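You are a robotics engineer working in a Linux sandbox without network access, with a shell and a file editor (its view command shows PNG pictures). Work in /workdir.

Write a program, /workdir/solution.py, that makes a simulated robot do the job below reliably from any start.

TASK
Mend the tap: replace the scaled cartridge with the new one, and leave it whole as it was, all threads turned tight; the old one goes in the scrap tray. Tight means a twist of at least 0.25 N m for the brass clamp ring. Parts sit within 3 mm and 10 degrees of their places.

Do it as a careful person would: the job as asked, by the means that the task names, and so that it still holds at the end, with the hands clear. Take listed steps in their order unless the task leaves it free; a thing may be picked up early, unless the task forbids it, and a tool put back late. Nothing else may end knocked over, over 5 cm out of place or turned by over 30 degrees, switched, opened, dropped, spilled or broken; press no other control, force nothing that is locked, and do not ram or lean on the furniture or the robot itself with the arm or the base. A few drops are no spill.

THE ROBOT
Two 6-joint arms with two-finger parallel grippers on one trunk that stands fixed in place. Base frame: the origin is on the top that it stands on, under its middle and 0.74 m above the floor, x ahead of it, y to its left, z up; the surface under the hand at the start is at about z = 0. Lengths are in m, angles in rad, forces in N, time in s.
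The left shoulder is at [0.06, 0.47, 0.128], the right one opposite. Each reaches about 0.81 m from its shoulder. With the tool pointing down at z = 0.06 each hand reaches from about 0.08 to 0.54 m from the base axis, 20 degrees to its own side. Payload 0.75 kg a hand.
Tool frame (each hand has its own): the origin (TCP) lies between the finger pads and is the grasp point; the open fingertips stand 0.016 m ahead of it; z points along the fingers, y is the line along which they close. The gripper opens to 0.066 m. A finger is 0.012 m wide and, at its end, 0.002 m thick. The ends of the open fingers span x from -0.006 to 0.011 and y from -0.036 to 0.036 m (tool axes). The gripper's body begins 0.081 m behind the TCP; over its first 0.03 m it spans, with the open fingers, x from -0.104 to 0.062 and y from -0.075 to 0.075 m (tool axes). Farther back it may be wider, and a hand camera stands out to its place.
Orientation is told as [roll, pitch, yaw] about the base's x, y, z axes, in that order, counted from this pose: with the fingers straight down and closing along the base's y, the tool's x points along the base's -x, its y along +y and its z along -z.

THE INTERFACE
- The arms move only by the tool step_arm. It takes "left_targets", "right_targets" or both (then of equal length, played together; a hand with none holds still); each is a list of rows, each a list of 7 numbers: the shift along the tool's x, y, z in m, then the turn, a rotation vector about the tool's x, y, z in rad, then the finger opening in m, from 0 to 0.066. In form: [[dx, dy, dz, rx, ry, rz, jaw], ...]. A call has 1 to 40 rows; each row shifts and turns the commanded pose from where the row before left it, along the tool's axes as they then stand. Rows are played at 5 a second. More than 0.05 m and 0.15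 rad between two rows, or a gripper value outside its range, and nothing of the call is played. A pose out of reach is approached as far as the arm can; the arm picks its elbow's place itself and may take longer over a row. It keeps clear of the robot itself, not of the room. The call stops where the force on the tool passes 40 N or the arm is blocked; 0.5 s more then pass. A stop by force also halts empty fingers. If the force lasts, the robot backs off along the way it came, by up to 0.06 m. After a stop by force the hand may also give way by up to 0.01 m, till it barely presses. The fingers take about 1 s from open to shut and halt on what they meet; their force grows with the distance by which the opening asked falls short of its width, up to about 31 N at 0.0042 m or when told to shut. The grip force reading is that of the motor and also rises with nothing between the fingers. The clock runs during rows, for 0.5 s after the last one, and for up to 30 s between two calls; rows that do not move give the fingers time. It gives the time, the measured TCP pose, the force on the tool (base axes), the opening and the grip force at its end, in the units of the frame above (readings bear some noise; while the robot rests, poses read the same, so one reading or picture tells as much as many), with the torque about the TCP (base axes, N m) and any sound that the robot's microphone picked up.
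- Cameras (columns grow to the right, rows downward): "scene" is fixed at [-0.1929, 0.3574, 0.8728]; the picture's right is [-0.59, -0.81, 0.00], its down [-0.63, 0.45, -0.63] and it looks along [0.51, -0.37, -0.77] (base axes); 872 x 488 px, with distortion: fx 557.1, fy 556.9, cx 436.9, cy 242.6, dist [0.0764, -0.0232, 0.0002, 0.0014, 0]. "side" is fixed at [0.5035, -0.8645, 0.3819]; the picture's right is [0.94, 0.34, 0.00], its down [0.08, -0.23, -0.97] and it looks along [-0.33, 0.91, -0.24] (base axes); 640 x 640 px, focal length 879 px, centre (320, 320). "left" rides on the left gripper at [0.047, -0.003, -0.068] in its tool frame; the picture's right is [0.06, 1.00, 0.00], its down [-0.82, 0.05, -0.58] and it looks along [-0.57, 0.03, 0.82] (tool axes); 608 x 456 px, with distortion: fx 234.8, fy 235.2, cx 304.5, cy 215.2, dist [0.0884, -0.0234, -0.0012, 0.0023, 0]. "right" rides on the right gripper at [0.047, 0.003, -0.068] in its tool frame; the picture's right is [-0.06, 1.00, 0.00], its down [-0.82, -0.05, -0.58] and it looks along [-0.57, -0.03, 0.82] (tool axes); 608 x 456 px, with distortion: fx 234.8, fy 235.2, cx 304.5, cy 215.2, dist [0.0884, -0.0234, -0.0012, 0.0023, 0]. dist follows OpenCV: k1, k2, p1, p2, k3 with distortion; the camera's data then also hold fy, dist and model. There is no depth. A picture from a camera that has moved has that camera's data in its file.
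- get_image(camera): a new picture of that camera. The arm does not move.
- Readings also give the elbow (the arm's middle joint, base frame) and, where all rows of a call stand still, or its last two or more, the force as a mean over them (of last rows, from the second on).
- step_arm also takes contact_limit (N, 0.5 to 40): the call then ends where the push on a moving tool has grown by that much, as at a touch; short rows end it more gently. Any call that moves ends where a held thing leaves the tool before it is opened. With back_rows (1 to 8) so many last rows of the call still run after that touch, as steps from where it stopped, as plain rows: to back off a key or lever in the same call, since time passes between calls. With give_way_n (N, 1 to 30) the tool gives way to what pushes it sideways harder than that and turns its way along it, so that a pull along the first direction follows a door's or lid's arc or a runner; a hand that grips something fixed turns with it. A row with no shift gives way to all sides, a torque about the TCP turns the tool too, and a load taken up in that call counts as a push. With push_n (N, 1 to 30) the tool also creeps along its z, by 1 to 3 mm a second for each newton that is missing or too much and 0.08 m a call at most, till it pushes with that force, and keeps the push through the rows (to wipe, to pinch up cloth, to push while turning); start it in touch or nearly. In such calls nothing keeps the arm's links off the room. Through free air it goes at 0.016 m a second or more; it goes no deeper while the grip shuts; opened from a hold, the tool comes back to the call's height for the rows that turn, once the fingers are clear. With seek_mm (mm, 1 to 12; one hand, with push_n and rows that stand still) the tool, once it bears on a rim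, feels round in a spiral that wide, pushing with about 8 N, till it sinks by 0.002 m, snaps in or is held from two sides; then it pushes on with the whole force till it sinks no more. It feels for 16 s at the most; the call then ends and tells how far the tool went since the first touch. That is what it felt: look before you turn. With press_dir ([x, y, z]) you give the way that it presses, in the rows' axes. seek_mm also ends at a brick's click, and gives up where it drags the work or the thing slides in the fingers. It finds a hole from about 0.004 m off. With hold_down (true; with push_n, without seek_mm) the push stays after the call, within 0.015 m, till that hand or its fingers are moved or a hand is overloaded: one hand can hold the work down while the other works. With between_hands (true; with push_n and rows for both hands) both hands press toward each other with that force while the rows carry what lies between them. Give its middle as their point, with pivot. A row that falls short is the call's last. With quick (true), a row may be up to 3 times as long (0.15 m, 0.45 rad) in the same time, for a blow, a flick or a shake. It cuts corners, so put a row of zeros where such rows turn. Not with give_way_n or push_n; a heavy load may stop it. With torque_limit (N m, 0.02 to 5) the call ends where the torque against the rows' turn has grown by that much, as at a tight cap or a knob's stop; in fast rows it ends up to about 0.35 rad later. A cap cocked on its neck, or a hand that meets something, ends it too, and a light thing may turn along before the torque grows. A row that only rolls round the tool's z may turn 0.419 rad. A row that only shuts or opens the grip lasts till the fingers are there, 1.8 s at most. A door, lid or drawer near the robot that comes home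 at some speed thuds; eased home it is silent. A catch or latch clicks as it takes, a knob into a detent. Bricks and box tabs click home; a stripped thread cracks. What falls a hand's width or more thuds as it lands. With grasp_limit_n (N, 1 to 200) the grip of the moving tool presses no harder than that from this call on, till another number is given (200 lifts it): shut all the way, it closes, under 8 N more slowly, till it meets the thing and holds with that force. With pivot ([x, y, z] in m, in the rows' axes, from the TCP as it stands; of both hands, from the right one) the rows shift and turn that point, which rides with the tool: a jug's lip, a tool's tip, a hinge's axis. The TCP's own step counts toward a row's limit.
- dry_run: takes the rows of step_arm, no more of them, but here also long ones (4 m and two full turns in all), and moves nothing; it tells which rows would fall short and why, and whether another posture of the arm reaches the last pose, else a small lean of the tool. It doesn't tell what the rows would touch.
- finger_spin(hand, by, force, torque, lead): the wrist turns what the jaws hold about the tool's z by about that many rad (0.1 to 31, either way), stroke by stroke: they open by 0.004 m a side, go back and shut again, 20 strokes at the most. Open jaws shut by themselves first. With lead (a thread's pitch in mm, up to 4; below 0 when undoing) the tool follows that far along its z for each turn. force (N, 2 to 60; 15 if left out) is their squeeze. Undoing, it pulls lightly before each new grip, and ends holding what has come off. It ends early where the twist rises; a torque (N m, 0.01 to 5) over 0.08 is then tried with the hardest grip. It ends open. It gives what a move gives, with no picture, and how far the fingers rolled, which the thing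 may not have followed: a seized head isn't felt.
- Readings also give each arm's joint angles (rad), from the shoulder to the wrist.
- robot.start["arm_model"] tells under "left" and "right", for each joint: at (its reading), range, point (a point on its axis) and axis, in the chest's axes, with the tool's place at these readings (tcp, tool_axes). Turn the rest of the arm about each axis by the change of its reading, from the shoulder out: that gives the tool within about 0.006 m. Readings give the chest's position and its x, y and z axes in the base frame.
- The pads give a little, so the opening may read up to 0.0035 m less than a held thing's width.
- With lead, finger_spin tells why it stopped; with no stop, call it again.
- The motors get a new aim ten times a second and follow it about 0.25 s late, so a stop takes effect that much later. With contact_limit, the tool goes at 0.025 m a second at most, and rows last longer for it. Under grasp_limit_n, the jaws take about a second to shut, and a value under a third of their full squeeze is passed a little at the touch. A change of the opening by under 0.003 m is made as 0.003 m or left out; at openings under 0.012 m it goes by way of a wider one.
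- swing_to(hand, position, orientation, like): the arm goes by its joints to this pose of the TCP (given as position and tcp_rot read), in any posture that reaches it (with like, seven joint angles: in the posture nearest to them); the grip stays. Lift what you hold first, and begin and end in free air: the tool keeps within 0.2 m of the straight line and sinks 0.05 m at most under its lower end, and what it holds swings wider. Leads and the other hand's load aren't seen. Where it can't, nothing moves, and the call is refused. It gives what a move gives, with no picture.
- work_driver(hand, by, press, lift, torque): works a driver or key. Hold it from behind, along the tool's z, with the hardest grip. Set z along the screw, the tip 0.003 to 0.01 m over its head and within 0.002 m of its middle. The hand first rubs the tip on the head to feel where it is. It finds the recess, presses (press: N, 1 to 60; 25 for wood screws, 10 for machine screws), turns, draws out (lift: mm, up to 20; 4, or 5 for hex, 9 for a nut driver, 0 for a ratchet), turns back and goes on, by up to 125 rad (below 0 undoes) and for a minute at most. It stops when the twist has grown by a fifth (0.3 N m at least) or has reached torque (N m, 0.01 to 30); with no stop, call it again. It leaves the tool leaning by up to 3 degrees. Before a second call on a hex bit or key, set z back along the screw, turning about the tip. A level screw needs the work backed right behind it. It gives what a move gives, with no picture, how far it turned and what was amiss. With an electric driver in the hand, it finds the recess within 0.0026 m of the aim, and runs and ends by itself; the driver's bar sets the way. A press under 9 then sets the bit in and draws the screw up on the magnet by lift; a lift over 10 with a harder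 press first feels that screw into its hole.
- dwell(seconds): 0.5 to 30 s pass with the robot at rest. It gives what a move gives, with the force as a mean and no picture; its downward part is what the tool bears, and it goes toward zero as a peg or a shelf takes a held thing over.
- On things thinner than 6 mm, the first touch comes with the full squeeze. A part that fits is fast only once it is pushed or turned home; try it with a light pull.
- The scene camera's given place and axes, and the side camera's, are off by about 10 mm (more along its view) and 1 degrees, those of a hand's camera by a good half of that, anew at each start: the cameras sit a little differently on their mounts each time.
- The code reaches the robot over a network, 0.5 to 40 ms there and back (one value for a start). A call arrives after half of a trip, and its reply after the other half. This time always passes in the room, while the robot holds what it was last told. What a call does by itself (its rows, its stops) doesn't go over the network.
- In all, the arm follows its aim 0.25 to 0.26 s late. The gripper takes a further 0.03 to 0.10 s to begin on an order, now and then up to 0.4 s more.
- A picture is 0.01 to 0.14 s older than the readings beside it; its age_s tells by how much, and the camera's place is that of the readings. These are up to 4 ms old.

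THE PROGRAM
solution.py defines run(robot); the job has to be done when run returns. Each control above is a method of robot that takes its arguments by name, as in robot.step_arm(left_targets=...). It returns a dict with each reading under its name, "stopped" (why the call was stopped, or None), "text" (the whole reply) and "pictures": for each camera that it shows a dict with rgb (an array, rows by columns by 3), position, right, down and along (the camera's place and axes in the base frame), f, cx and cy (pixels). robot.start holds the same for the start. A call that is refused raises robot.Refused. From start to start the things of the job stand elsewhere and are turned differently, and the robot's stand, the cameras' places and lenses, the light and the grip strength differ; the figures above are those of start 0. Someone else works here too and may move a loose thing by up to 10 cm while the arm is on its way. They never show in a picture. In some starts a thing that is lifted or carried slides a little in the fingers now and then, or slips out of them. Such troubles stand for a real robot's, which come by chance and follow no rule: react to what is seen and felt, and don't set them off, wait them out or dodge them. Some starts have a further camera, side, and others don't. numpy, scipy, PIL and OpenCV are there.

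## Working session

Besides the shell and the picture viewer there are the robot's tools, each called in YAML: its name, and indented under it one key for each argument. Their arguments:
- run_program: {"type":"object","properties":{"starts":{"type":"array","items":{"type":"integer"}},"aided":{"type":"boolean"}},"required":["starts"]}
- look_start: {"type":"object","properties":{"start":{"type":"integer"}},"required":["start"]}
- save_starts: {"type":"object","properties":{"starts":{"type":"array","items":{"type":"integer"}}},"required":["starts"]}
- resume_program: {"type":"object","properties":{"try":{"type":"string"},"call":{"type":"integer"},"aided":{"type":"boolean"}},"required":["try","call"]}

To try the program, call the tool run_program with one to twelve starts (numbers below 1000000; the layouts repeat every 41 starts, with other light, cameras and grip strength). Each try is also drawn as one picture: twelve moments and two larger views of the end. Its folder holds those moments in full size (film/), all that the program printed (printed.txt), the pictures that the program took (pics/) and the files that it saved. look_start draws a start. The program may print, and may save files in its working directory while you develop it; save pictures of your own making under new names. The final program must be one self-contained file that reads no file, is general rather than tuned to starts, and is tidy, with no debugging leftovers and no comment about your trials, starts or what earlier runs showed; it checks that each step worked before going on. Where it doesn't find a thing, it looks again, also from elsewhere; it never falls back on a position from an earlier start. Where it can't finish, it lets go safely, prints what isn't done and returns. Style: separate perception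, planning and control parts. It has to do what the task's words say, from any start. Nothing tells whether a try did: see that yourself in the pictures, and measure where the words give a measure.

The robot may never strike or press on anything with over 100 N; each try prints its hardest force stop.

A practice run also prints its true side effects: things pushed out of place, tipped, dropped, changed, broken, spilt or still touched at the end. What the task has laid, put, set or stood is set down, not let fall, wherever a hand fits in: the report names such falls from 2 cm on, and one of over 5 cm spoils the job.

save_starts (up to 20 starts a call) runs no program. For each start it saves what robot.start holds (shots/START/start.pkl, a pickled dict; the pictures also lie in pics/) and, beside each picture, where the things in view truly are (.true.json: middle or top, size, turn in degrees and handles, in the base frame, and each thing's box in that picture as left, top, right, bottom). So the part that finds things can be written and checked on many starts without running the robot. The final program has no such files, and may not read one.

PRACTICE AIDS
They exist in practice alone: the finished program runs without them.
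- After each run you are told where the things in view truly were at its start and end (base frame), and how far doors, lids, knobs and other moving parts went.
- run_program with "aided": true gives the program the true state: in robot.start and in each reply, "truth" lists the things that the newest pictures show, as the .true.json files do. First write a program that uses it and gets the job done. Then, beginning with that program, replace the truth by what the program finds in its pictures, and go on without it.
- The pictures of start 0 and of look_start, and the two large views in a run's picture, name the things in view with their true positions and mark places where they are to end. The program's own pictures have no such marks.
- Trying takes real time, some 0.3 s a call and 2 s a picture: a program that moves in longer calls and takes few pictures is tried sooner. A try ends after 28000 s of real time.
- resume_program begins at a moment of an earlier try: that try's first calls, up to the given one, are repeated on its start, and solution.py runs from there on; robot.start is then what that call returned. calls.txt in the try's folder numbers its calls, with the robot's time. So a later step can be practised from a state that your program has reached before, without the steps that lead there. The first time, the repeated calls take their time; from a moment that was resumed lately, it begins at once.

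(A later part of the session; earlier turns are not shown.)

```bash
cd /workdir; cat > t_list2.py <<'E'
import pickle, json, glob, numpy as np, cv2
for s in range(41):
    t=json.load(open(f'shots/{s}/pics/000_scene.true.json'))['things']
    T={x['name']:x for x in t}
    print(s,{k:v for k,v in T['new cartridge'].items() if k!='name'})
tiles=[]
for s in range(42):
    row=[]
    for cam in ('scene','side','left'):
        im=cv2.imread(f'shots/{s}/pics/000_{cam}.png')
        t=json.load(open(f'shots/{s}/pics/000_{cam}.true.json'))['things']
        T={x['name']:x for x in t}
        b=T.get('new cartridge',{}).get('box')
        tile=np.zeros((200,200,3),np.uint8)
        if b:
            cx,cy=(b[0]+b[2])/2,(b[1]+b[3])/2
            M=np.array([[3,0,100-3*cx],[0,3,100-3*cy]])
            tile=cv2.warpAffine(im,M,(200,200),flags=cv2.INTER_CUBIC)
        cv2.putText(tile,f'{s}{cam}',(2,15),0,0.5,(0,0,255),1)
        row.append(tile)
    tiles.append(np.hstack(row))
for k in range(2):
    tt=tiles[k*21:(k+1)*21]
    cv2.imwrite(f'pics/new{k}.png',np.vstack([np.hstack(tt[i:i+3]) for i in range(0,21,3)]))
E
python3 t_list2.py
```

```text
0 {'centre': [0.302, 0.354, 0.042], 'size': [0.038, 0.035, 0.068], 'yaw': -153.0, 'tilt': 0, 'foot_top_z': [0.008, 0.076], 'box': [240, 368, 269, 400]}
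1 {'centre': [0.302, 0.287, 0.042], 'size': [0.038, 0.035, 0.068], 'yaw': 96.0, 'tilt': 0, 'foot_top_z': [0.008, 0.076], 'box': [541, 188, 558, 218]}
2 {'centre': [0.3, 0.222, 0.042], 'size': [0.038, 0.035, 0.068], 'yaw': -152.0, 'tilt': 0, 'foot_top_z': [0.008, 0.076], 'box': [235, 388, 268, 429]}
3 {'centre': [0.151, 0.339, 0.017], 'size': [0.038, 0.035, 0.068], 'yaw': 96.0, 'tilt': 90, 'foot_top_z': [-0.004, 0.038], 'box': [353, 231, 375, 246]}
4 {'centre': [0.209, 0.283, 0.034], 'size': [0.038, 0.035, 0.068], 'yaw': 9.0, 'tilt': 0, 'foot_top_z': [0.0, 0.068], 'box': [377, 197, 394, 224]}
5 {'centre': [0.148, 0.183, 0.018], 'size': [0.038, 0.035, 0.068], 'yaw': -58.0, 'tilt': 90, 'foot_top_z': [-0.007, 0.043], 'box': [326, 255, 359, 292]}
6 {'centre': [0.237, 0.453, 0.034], 'size': [0.038, 0.035, 0.068], 'yaw': -93.0, 'tilt': 0, 'foot_top_z': [0.0, 0.068], 'box': [286, 391, 308, 422]}
7 {'centre': [0.186, 0.257, 0.034], 'size': [0.038, 0.035, 0.068], 'yaw': 25.0, 'tilt': 0, 'foot_top_z': [0.0, 0.068], 'box': [360, 346, 382, 372]}
8 {'centre': [0.349, 0.225, 0.042], 'size': [0.038, 0.035, 0.068], 'yaw': -112.0, 'tilt': 0, 'foot_top_z': [0.008, 0.076], 'box': [498, 170, 511, 194]}
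9 {'centre': [0.376, 0.266, 0.034], 'size': [0.038, 0.035, 0.068], 'yaw': -84.0, 'tilt': 0, 'foot_top_z': [0.0, 0.068], 'box': [204, 380, 238, 416]}
10 {'centre': [0.378, 0.311, 0.034], 'size': [0.038, 0.035, 0.068], 'yaw': 14.0, 'tilt': 0, 'foot_top_z': [0.0, 0.068], 'box': [323, 313, 340, 338]}
11 {'centre': [0.127, 0.16, 0.034], 'size': [0.038, 0.035, 0.068], 'yaw': -62.0, 'tilt': 0, 'foot_top_z': [0.0, 0.068], 'box': [459, 377, 484, 415]}
12 {'centre': [0.159, 0.338, 0.018], 'size': [0.038, 0.035, 0.068], 'yaw': 81.0, 'tilt': 90, 'foot_top_z': [-0.003, 0.038], 'box': [304, 170, 338, 190]}
13 {'centre': [0.315, 0.203, 0.034], 'size': [0.038, 0.035, 0.068], 'yaw': -75.0, 'tilt': 0, 'foot_top_z': [0.0, 0.068], 'box': [285, 422, 305, 449]}
14 {'centre': [0.259, 0.317, 0.042], 'size': [0.038, 0.035, 0.068], 'yaw': -11.0, 'tilt': 0, 'foot_top_z': [0.008, 0.076], 'box': [367, 157, 383, 183]}
15 {'centre': [0.336, 0.177, 0.037], 'size': [0.038, 0.035, 0.068], 'yaw': 13.0, 'tilt': 14, 'foot_top_z': [-0.002, 0.076], 'box': [296, 346, 322, 390]}
16 {'centre': [0.133, 0.253, 0.034], 'size': [0.038, 0.035, 0.068], 'yaw': -165.0, 'tilt': 0, 'foot_top_z': [0.0, 0.068], 'box': [332, 407, 363, 447]}
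17 {'centre': [0.269, 0.257, 0.042], 'size': [0.038, 0.035, 0.068], 'yaw': -24.0, 'tilt': 0, 'foot_top_z': [0.008, 0.076], 'box': [241, 376, 275, 421]}
18 {'centre': [0.2, 0.321, 0.016], 'size': [0.038, 0.035, 0.068], 'yaw': -108.0, 'tilt': 90, 'foot_top_z': [-0.01, 0.042], 'box': [279, 346, 303, 382]}
19 {'centre': [0.214, 0.365, 0.042], 'size': [0.038, 0.035, 0.068], 'yaw': 13.0, 'tilt': 0, 'foot_top_z': [0.008, 0.076], 'box': [388, 165, 403, 192]}
20 {'centre': [0.102, 0.332, 0.034], 'size': [0.038, 0.035, 0.068], 'yaw': -109.0, 'tilt': 0, 'foot_top_z': [0.0, 0.068], 'box': [306, 365, 328, 394]}
21 {'centre': [0.261, 0.332, 0.042], 'size': [0.038, 0.035, 0.068], 'yaw': 40.0, 'tilt': 0, 'foot_top_z': [0.008, 0.076], 'box': [282, 366, 302, 404]}
22 {'centre': [0.257, 0.26, 0.042], 'size': [0.038, 0.035, 0.068], 'yaw': 87.0, 'tilt': 0, 'foot_top_z': [0.008, 0.076], 'box': [226, 388, 263, 439]}
23 {'centre': [0.312, 0.292, 0.019], 'size': [0.038, 0.035, 0.068], 'yaw': 62.0, 'tilt': 90, 'foot_top_z': [0.0, 0.039], 'box': [167, 396, 205, 451]}
24 {'centre': [0.297, 0.227, 0.042], 'size': [0.038, 0.035, 0.068], 'yaw': 94.0, 'tilt': 0, 'foot_top_z': [0.008, 0.076], 'box': [365, 212, 389, 252]}
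25 {'centre': [0.183, 0.33, 0.042], 'size': [0.038, 0.035, 0.068], 'yaw': -176.0, 'tilt': 0, 'foot_top_z': [0.008, 0.076], 'box': [232, 393, 265, 442]}
26 {'centre': [0.188, 0.309, 0.037], 'size': [0.038, 0.035, 0.068], 'yaw': -178.0, 'tilt': 15, 'foot_top_z': [-0.002, 0.075], 'box': [311, 392, 342, 439]}
27 {'centre': [0.177, 0.351, 0.034], 'size': [0.038, 0.035, 0.068], 'yaw': -128.0, 'tilt': 0, 'foot_top_z': [0.0, 0.068], 'box': [288, 330, 315, 361]}
28 {'centre': [0.265, 0.344, 0.042], 'size': [0.038, 0.035, 0.068], 'yaw': 79.0, 'tilt': 0, 'foot_top_z': [0.008, 0.076], 'box': [266, 380, 290, 432]}
29 {'centre': [0.326, 0.302, 0.019], 'size': [0.038, 0.035, 0.068], 'yaw': 106.0, 'tilt': 90, 'foot_top_z': [-0.003, 0.041], 'box': [270, 401, 321, 429]}
30 {'centre': [0.394, 0.215, 0.037], 'size': [0.038, 0.035, 0.068], 'yaw': 106.0, 'tilt': 15, 'foot_top_z': [-0.001, 0.075], 'box': [420, 214, 437, 233]}
31 {'centre': [0.218, 0.225, 0.018], 'size': [0.038, 0.035, 0.068], 'yaw': 4.0, 'tilt': 90, 'foot_top_z': [-0.002, 0.038], 'box': [236, 382, 291, 429]}
32 {'centre': [0.357, 0.22, 0.034], 'size': [0.038, 0.035, 0.068], 'yaw': -48.0, 'tilt': 0, 'foot_top_z': [0.0, 0.068], 'box': [466, 151, 482, 179]}
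33 {'centre': [0.335, 0.247, 0.034], 'size': [0.038, 0.035, 0.068], 'yaw': -122.0, 'tilt': 0, 'foot_top_z': [0.0, 0.068], 'box': [403, 127, 422, 161]}
34 {'centre': [0.31, 0.298, 0.042], 'size': [0.038, 0.035, 0.068], 'yaw': -78.0, 'tilt': 0, 'foot_top_z': [0.008, 0.076], 'box': [257, 403, 291, 453]}
35 {'centre': [0.337, 0.149, 0.034], 'size': [0.038, 0.035, 0.068], 'yaw': 105.0, 'tilt': 0, 'foot_top_z': [0.0, 0.068], 'box': [415, 174, 430, 200]}
36 {'centre': [0.277, 0.297, 0.042], 'size': [0.038, 0.035, 0.068], 'yaw': 103.0, 'tilt': 0, 'foot_top_z': [0.008, 0.076], 'box': [371, 177, 386, 203]}
37 {'centre': [0.221, 0.409, 0.034], 'size': [0.038, 0.035, 0.068], 'yaw': 8.0, 'tilt': 0, 'foot_top_z': [0.0, 0.068], 'box': [353, 206, 367, 233]}
38 {'centre': [0.327, 0.361, 0.019], 'size': [0.038, 0.035, 0.068], 'yaw': 104.0, 'tilt': 90, 'foot_top_z': [0.0, 0.038], 'box': [322, 190, 356, 211]}
39 {'centre': [0.321, 0.342, 0.042], 'size': [0.038, 0.035, 0.068], 'yaw': -38.0, 'tilt': 0, 'foot_top_z': [0.008, 0.076], 'box': [384, 158, 401, 186]}
40 {'centre': [0.341, 0.27, 0.042], 'size': [0.038, 0.035, 0.068], 'yaw': 25.0, 'tilt': 0, 'foot_top_z': [0.008, 0.076], 'box': [589, 256, 615, 286]}
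```

View /workdir/pics/new0.png

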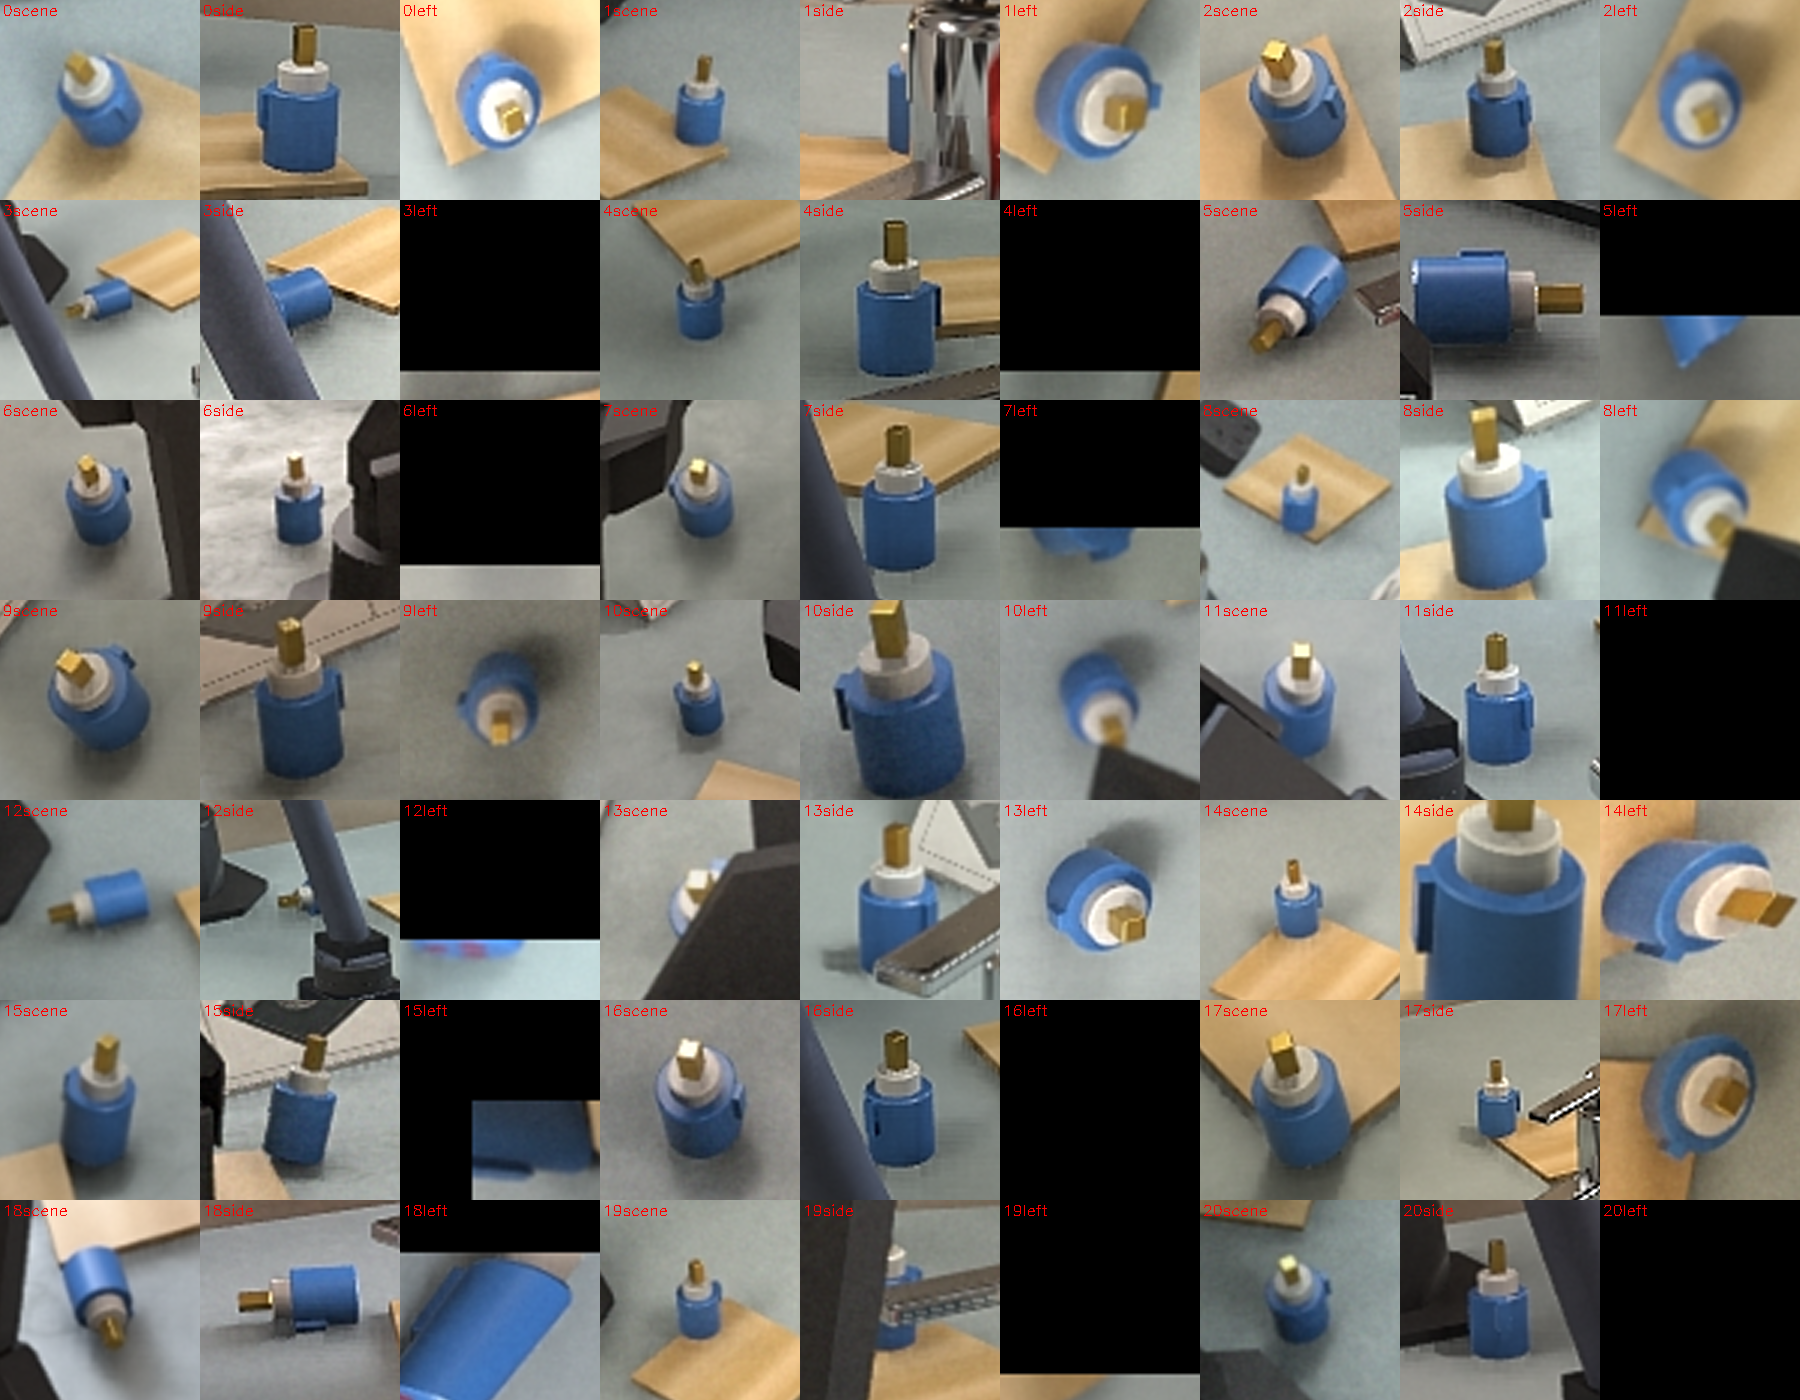

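```bash
cd /workdir; python3 -c "
import cv2,numpy as np
ims=[cv2.resize(cv2.imread(f'shots/{s}/pics/000_scene.png'),(654,366),interpolation=cv2.INTER_AREA) for s in range(1,13)]
cv2.imwrite('pics/scenes0.png',np.vstack([np.hstack(ims[i:i+3]) for i in range(0,12,3)]))
ims=[cv2.resize(cv2.imread(f'shots/{s}/pics/000_side.png'),(480,480),interpolation=cv2.INTER_AREA) for s in range(1,13)]
cv2.imwrite('pics/sides0.png',np.vstack([np.hstack(ims[i:i+4]) for i in range(0,12,4)]))
for s in range(60):
    import pickle
    d=pickle.load(open(f'shots/{s}/start.pkl','rb'))
    p=d['pictures']
    print(s,p['scene']['position'],p['scene']['f'],p['scene']['rgb'].shape,p['side']['position'],p['side']['f'],p['left']['f'],p['left']['rgb'].shape, d['left_position'],d['right_position'],d['chest position'],d['arm_model']['left']['point'][1]) if s<16 else None
"
```

```text
0 [-0.1929  0.3574  0.8728] 557.1 (488, 872, 3) [ 0.5035 -0.8645  0.3819] 879.2 234.8 (456, 608, 3) [0.2979, 0.2944, 0.3254] [0.3009, -0.4698, 0.326] [-0.0001, 0.0001, 0.1281] [0.06, 0.47, 0.0]
1 [ 0.7071 -0.9484  0.7825] 644.7 (488, 872, 3) [ 0.0439 -0.835   0.3488] 852.2 234.8 (456, 608, 3) [0.3076, 0.176, 0.2894] [0.2716, -0.1025, 0.2886] [0.0001, -0.0001, 0.128] [0.06, 0.47, 0.0]
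2 [-0.1548  0.3743  0.824 ] 644.7 (488, 872, 3) [-0.9518  0.8568  0.7841] 879.2 234.8 (456, 608, 3) [0.3001, 0.1887, 0.2899] [0.2777, -0.0837, 0.2884] [0.0002, 0.0001, 0.1281] [0.06, 0.47, 0.0]
3 [-0.5171 -1.2188  0.9932] 644.7 (488, 872, 3) [-0.3263 -0.6092  0.5373] 602.6 234.8 (456, 608, 3) [0.2947, 0.197, 0.2893] [0.2842, -0.0598, 0.288] [-0.0, 0.0, 0.128] [0.06, 0.47, 0.0]
4 [-0.1809 -0.7646  1.0226] 644.7 (488, 872, 3) [ 0.0854 -0.8208  0.333 ] 844.8 234.8 (456, 608, 3) [0.3213, 0.15, 0.2891] [0.2803, -0.0747, 0.2882] [0.0001, 0.0001, 0.128] [0.06, 0.47, 0.0]
5 [-0.2132 -0.5464  0.6634] 644.7 (488, 872, 3) [-0.3301  0.9747  0.5465] 879.2 234.8 (456, 608, 3) [0.2544, 0.1401, 0.3231] [0.318, -0.1563, 0.2893] [-0.0, 0.0001, 0.128] [0.06, 0.47, 0.0]
6 [-0.4258  0.685   1.1091] 644.7 (488, 872, 3) [-1.2781  1.4458  0.9554] 879.2 234.8 (456, 608, 3) [0.3673, 0.4432, 0.2901] [0.3003, -0.4699, 0.326] [-0.0001, 0.0, 0.1279] [0.06, 0.47, 0.0]
7 [-0.2357  0.5754  1.1437] 644.7 (488, 872, 3) [-0.3665 -0.6001  0.4061] 742.8 234.8 (456, 608, 3) [0.2663, 0.1154, 0.3148] [0.2772, -0.0857, 0.2885] [0.0001, 0.0, 0.1279] [0.06, 0.47, 0.0]
8 [ 0.8111 -1.1708  1.2537] 644.7 (488, 872, 3) [-0.3108  0.4909  0.4457] 638.8 234.8 (456, 608, 3) [0.2715, 0.103, 0.289] [0.3192, -0.154, 0.2892] [0.0001, 0.0, 0.1281] [0.06, 0.47, 0.0]
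9 [-0.0316  0.3653  0.8665] 631.6 (488, 872, 3) [-0.6109  0.6506  0.6311] 875.5 234.8 (456, 608, 3) [0.3191, 0.2706, 0.2901] [0.2862, -0.0514, 0.2874] [-0.0, 0.0001, 0.128] [0.06, 0.47, 0.0]
10 [-0.4493  1.0306  1.2491] 644.7 (488, 872, 3) [0.043  0.7969 0.4896] 679.6 234.8 (456, 608, 3) [0.283, 0.214, 0.2898] [0.2823, -0.0677, 0.288] [-0.0001, -0.0, 0.128] [0.06, 0.47, 0.0]
11 [-0.1027  0.6553  0.8633] 644.7 (488, 872, 3) [-0.4322 -1.0497  0.5418] 879.2 234.8 (456, 608, 3) [0.3, 0.4704, 0.3262] [0.2736, -0.2255, 0.3188] [0.0001, -0.0001, 0.1281] [0.06, 0.47, 0.0]
12 [-0.1328 -0.5915  0.8464] 584.0 (488, 872, 3) [-1.0255 -1.7252  0.7649] 879.2 234.8 (456, 608, 3) [0.2723, 0.101, 0.3117] [0.2651, -0.1173, 0.2889] [0.0001, -0.0002, 0.1281] [0.06, 0.47, 0.0]
13 [0.0478 0.4199 0.8492] 644.7 (488, 872, 3) [-0.2704 -0.6488  0.5155] 857.4 234.8 (456, 608, 3) [0.2771, 0.0877, 0.289] [0.2952, -0.1962, 0.3107] [-0.0, -0.0001, 0.1281] [0.06, 0.47, 0.0]
14 [-0.2209 -0.8169  1.0733] 644.7 (488, 872, 3) [0.4775 0.7899 0.3586] 846.5 234.8 (456, 608, 3) [0.2767, 0.0882, 0.2889] [0.2904, -0.2033, 0.29] [-0.0002, -0.0, 0.128] [0.06, 0.47, 0.0]
15 [-0.3175  0.5432  0.7537] 644.7 (488, 872, 3) [-0.6922  0.9054  0.3881] 765.7 234.8 (456, 608, 3) [0.3967, 0.4696, 0.2873] [0.295, -0.1967, 0.2893] [0.0, 0.0, 0.1278] [0.06, 0.47, 0.0]
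```

View /workdir/pics/scenes0.png

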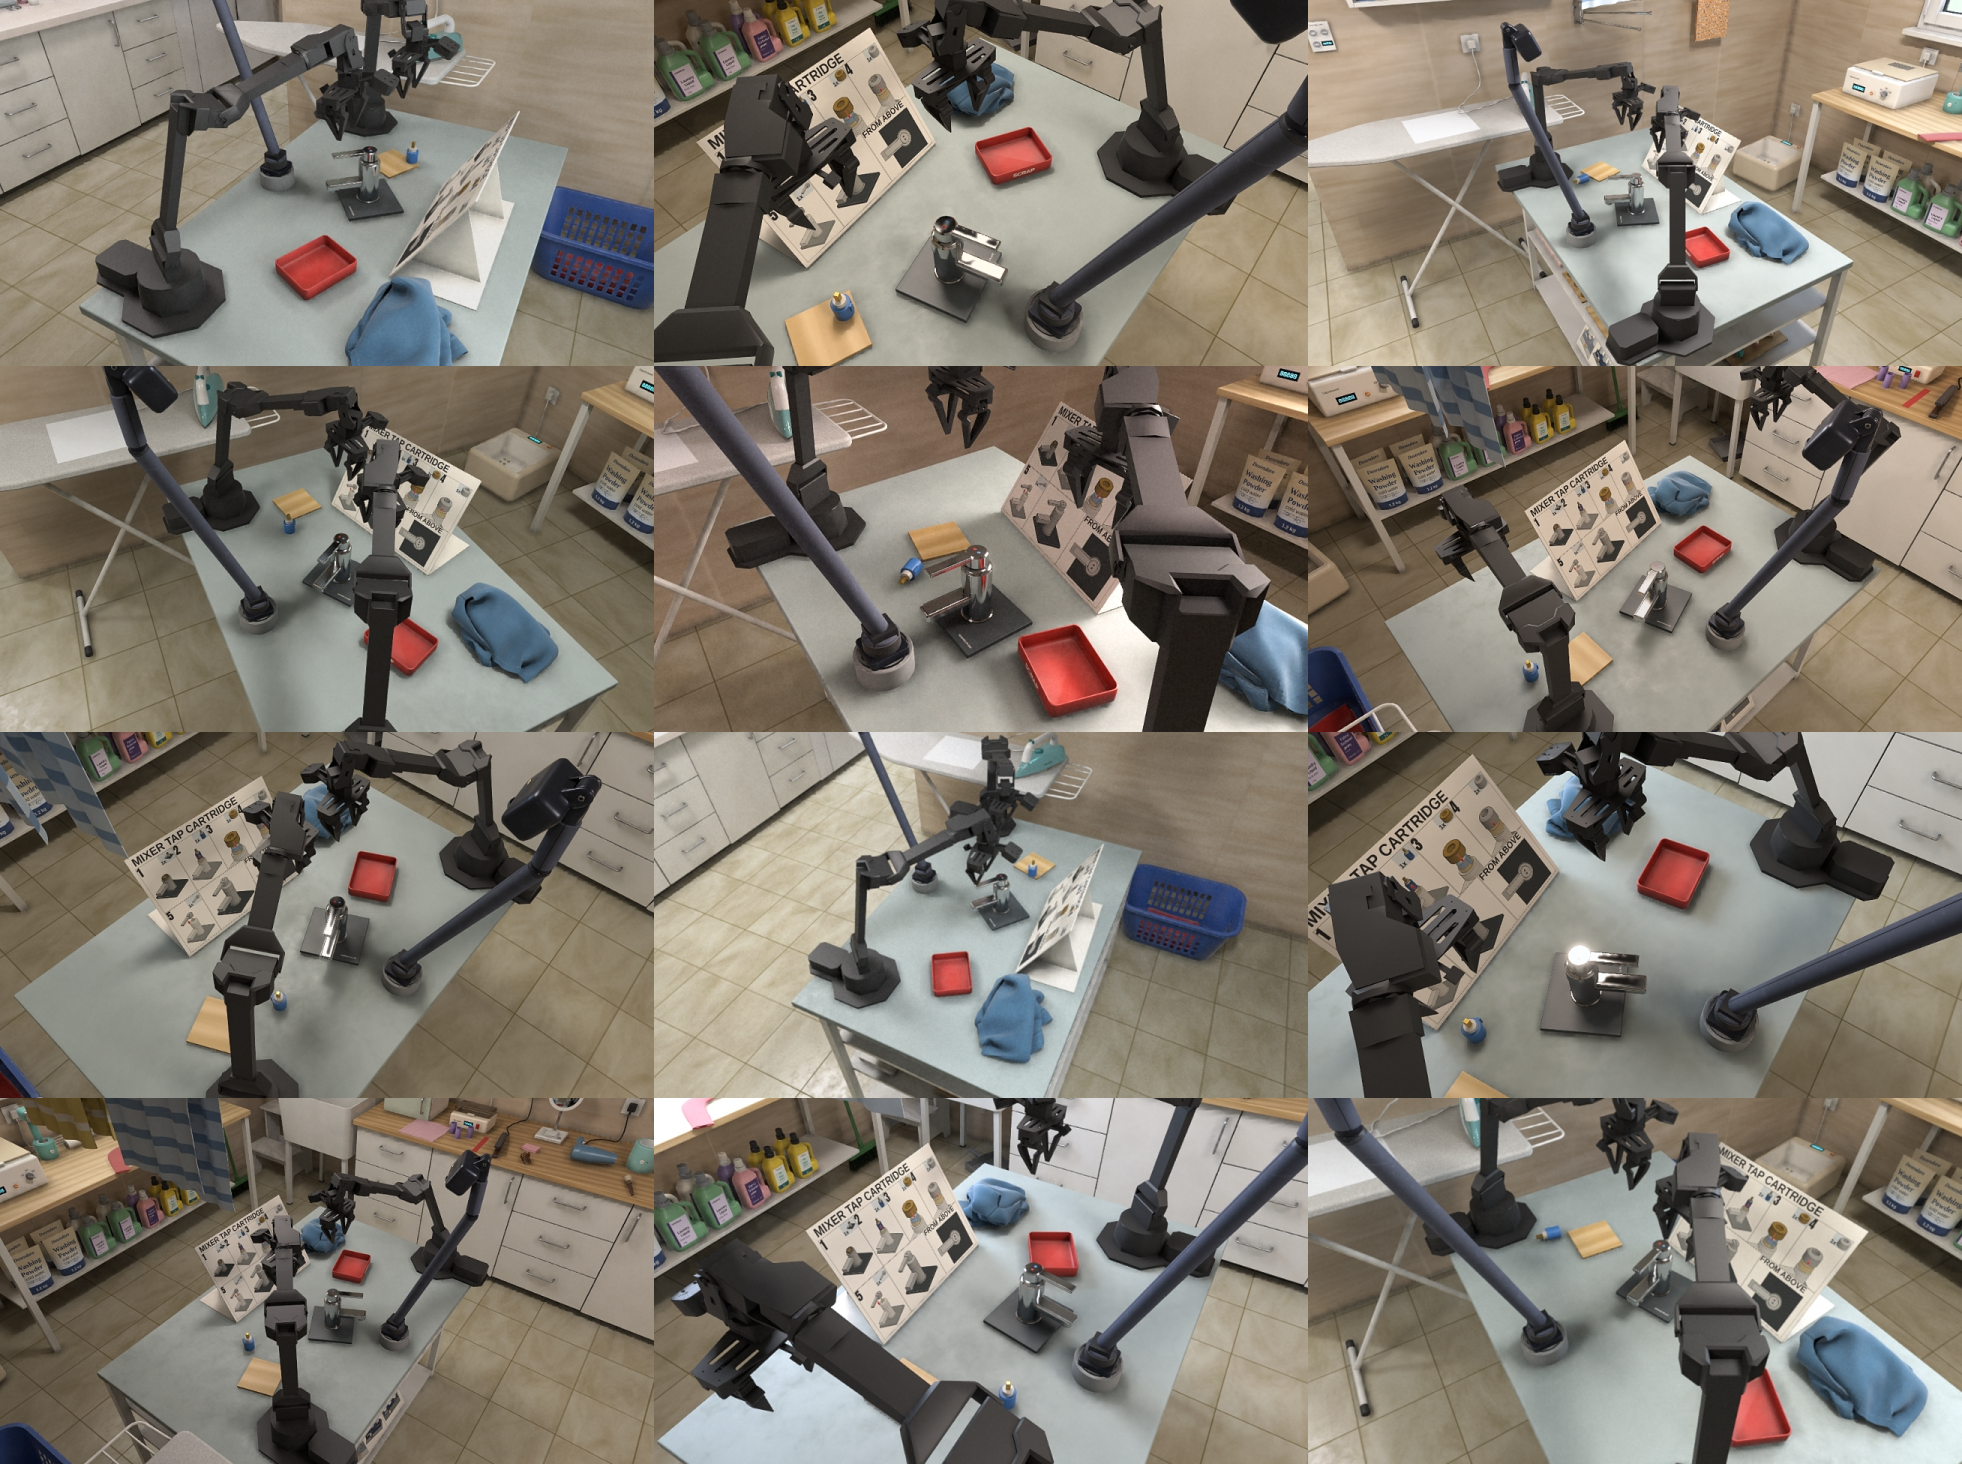

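View /workdir/pics/sides0.png

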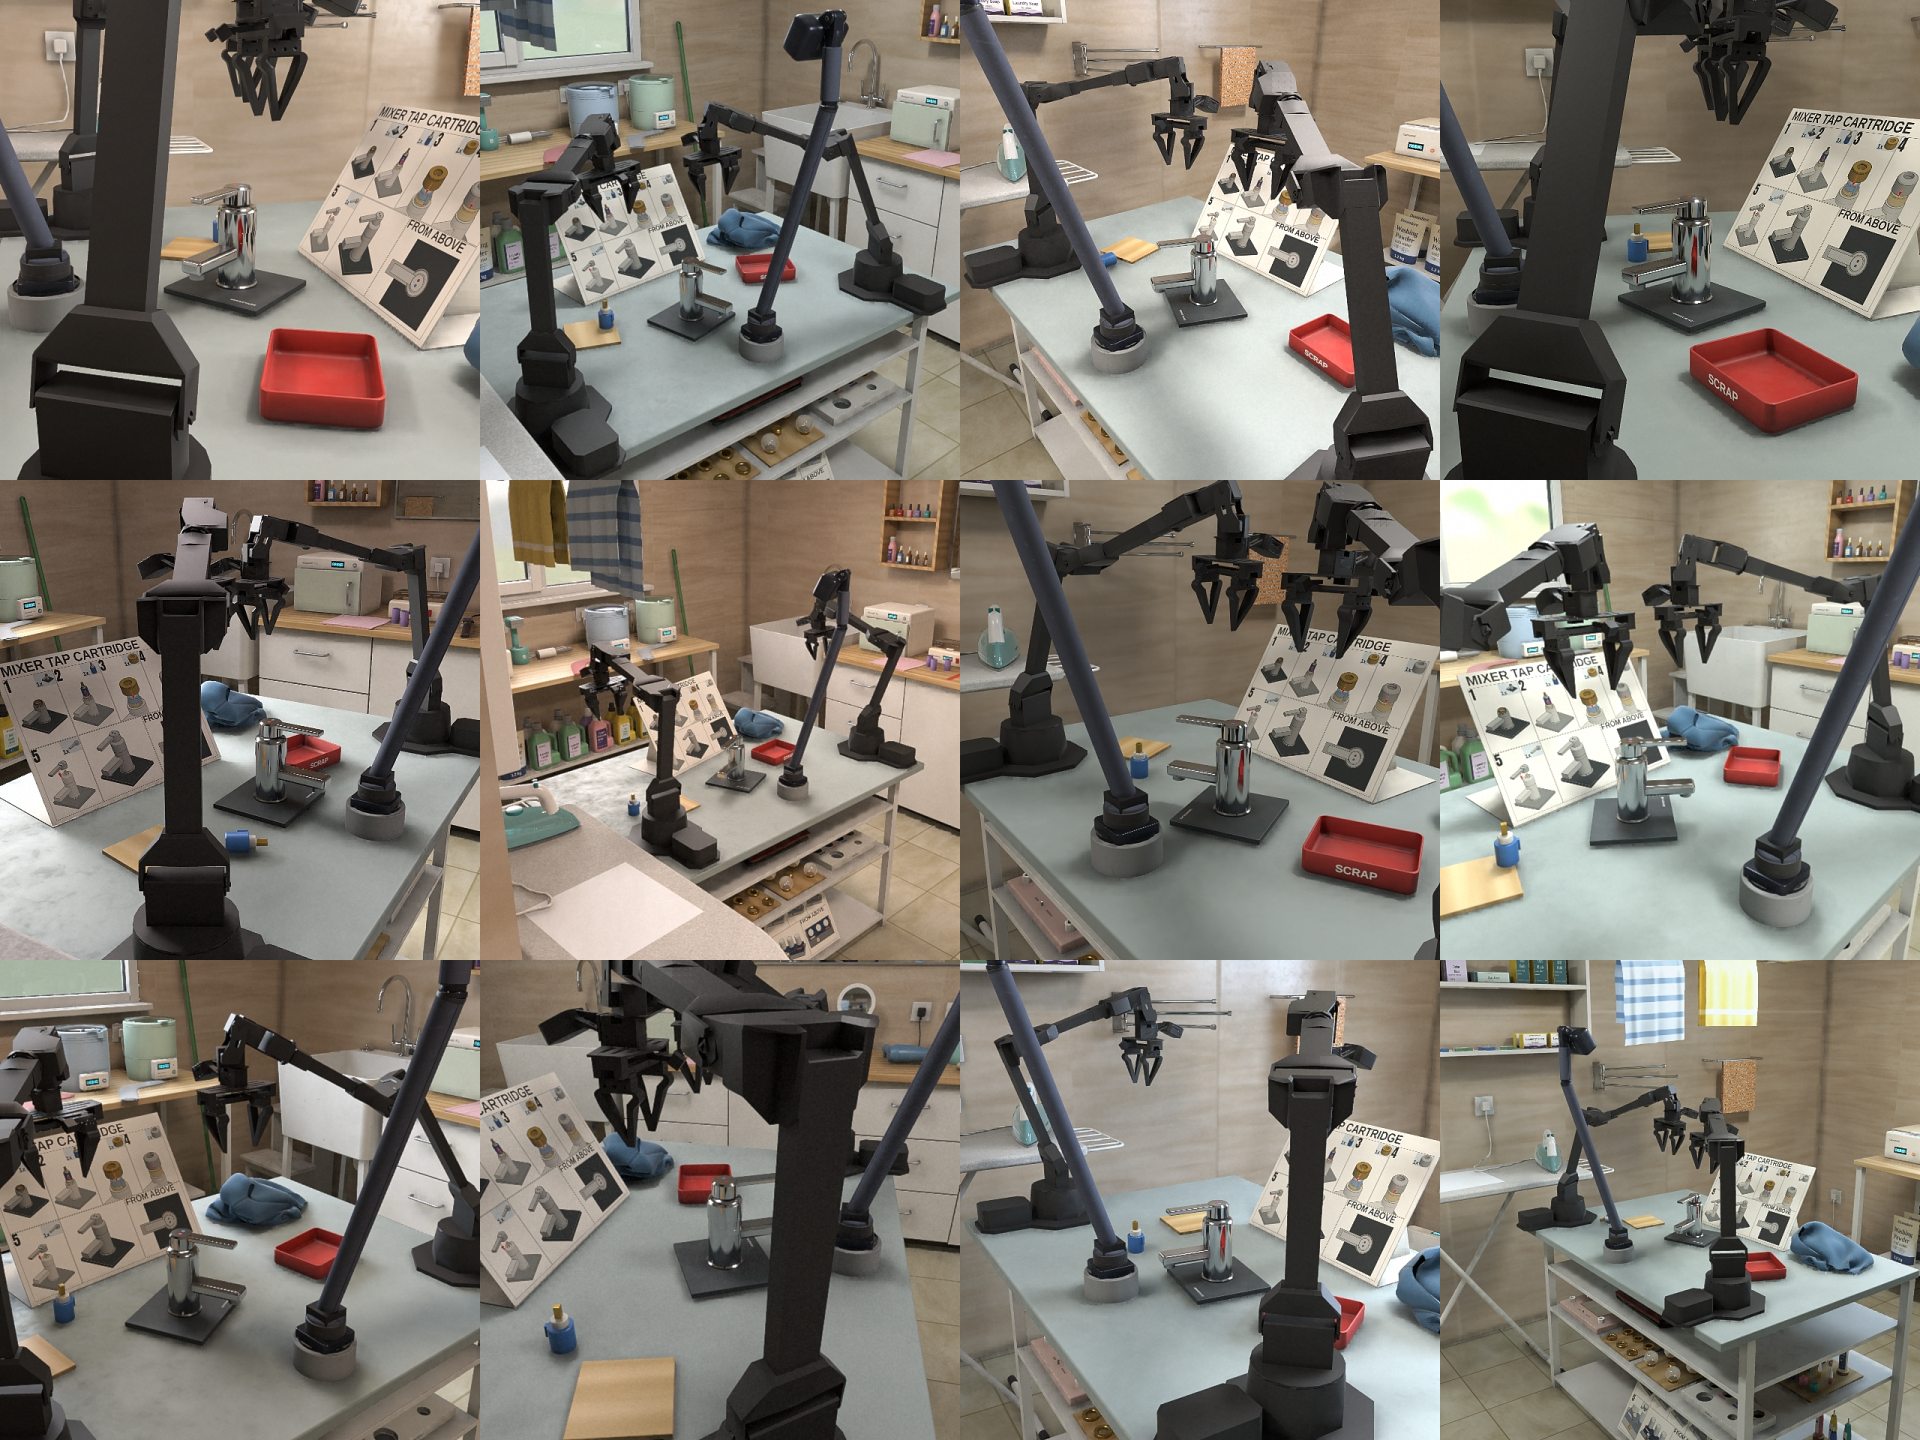

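```bash
cd /workdir; cat > t_leaf.py <<'E'
import json,cv2,numpy as np
best=[]
for s in range(60):
  for cam in ('side','scene'):
    t=json.load(open(f'shots/{s}/pics/000_{cam}.true.json'))['things']
    T={x['name']:x for x in t}
    b=T.get('tap leaflet',{}).get('box')
    c=T.get('spare basin tap',{}).get('box')
    best.append((s,cam,b,c))
im=cv2.imread('shots/7/pics/000_side.png')
cv2.imwrite('pics/leaf.png',cv2.resize(im[180:450,370:640],None,fx=4,fy=4,interpolation=cv2.INTER_CUBIC))
L=sorted([x for x in best if x[3]],key=lambda x:-(x[3][2]-x[3][0]))[:12]
tiles=[]
for s,cam,b,c in L:
    im=cv2.imread(f'shots/{s}/pics/000_{cam}.png')
    cx,cy=(c[0]+c[2])/2,(c[1]+c[3])/2-25
    k=1.8
    M=np.array([[k,0,240-k*cx],[0,k,240-k*cy]])
    tile=cv2.warpAffine(im,M,(480,480),flags=cv2.INTER_CUBIC)
    cv2.putText(tile,f'{s}{cam}',(2,15),0,0.5,(0,0,255),1)
    tiles.append(tile)
cv2.imwrite('pics/taps.png',np.vstack([np.hstack(tiles[i:i+4]) for i in range(0,12,4)]))
E
python3 t_leaf.py
```

```text
(no output)
```

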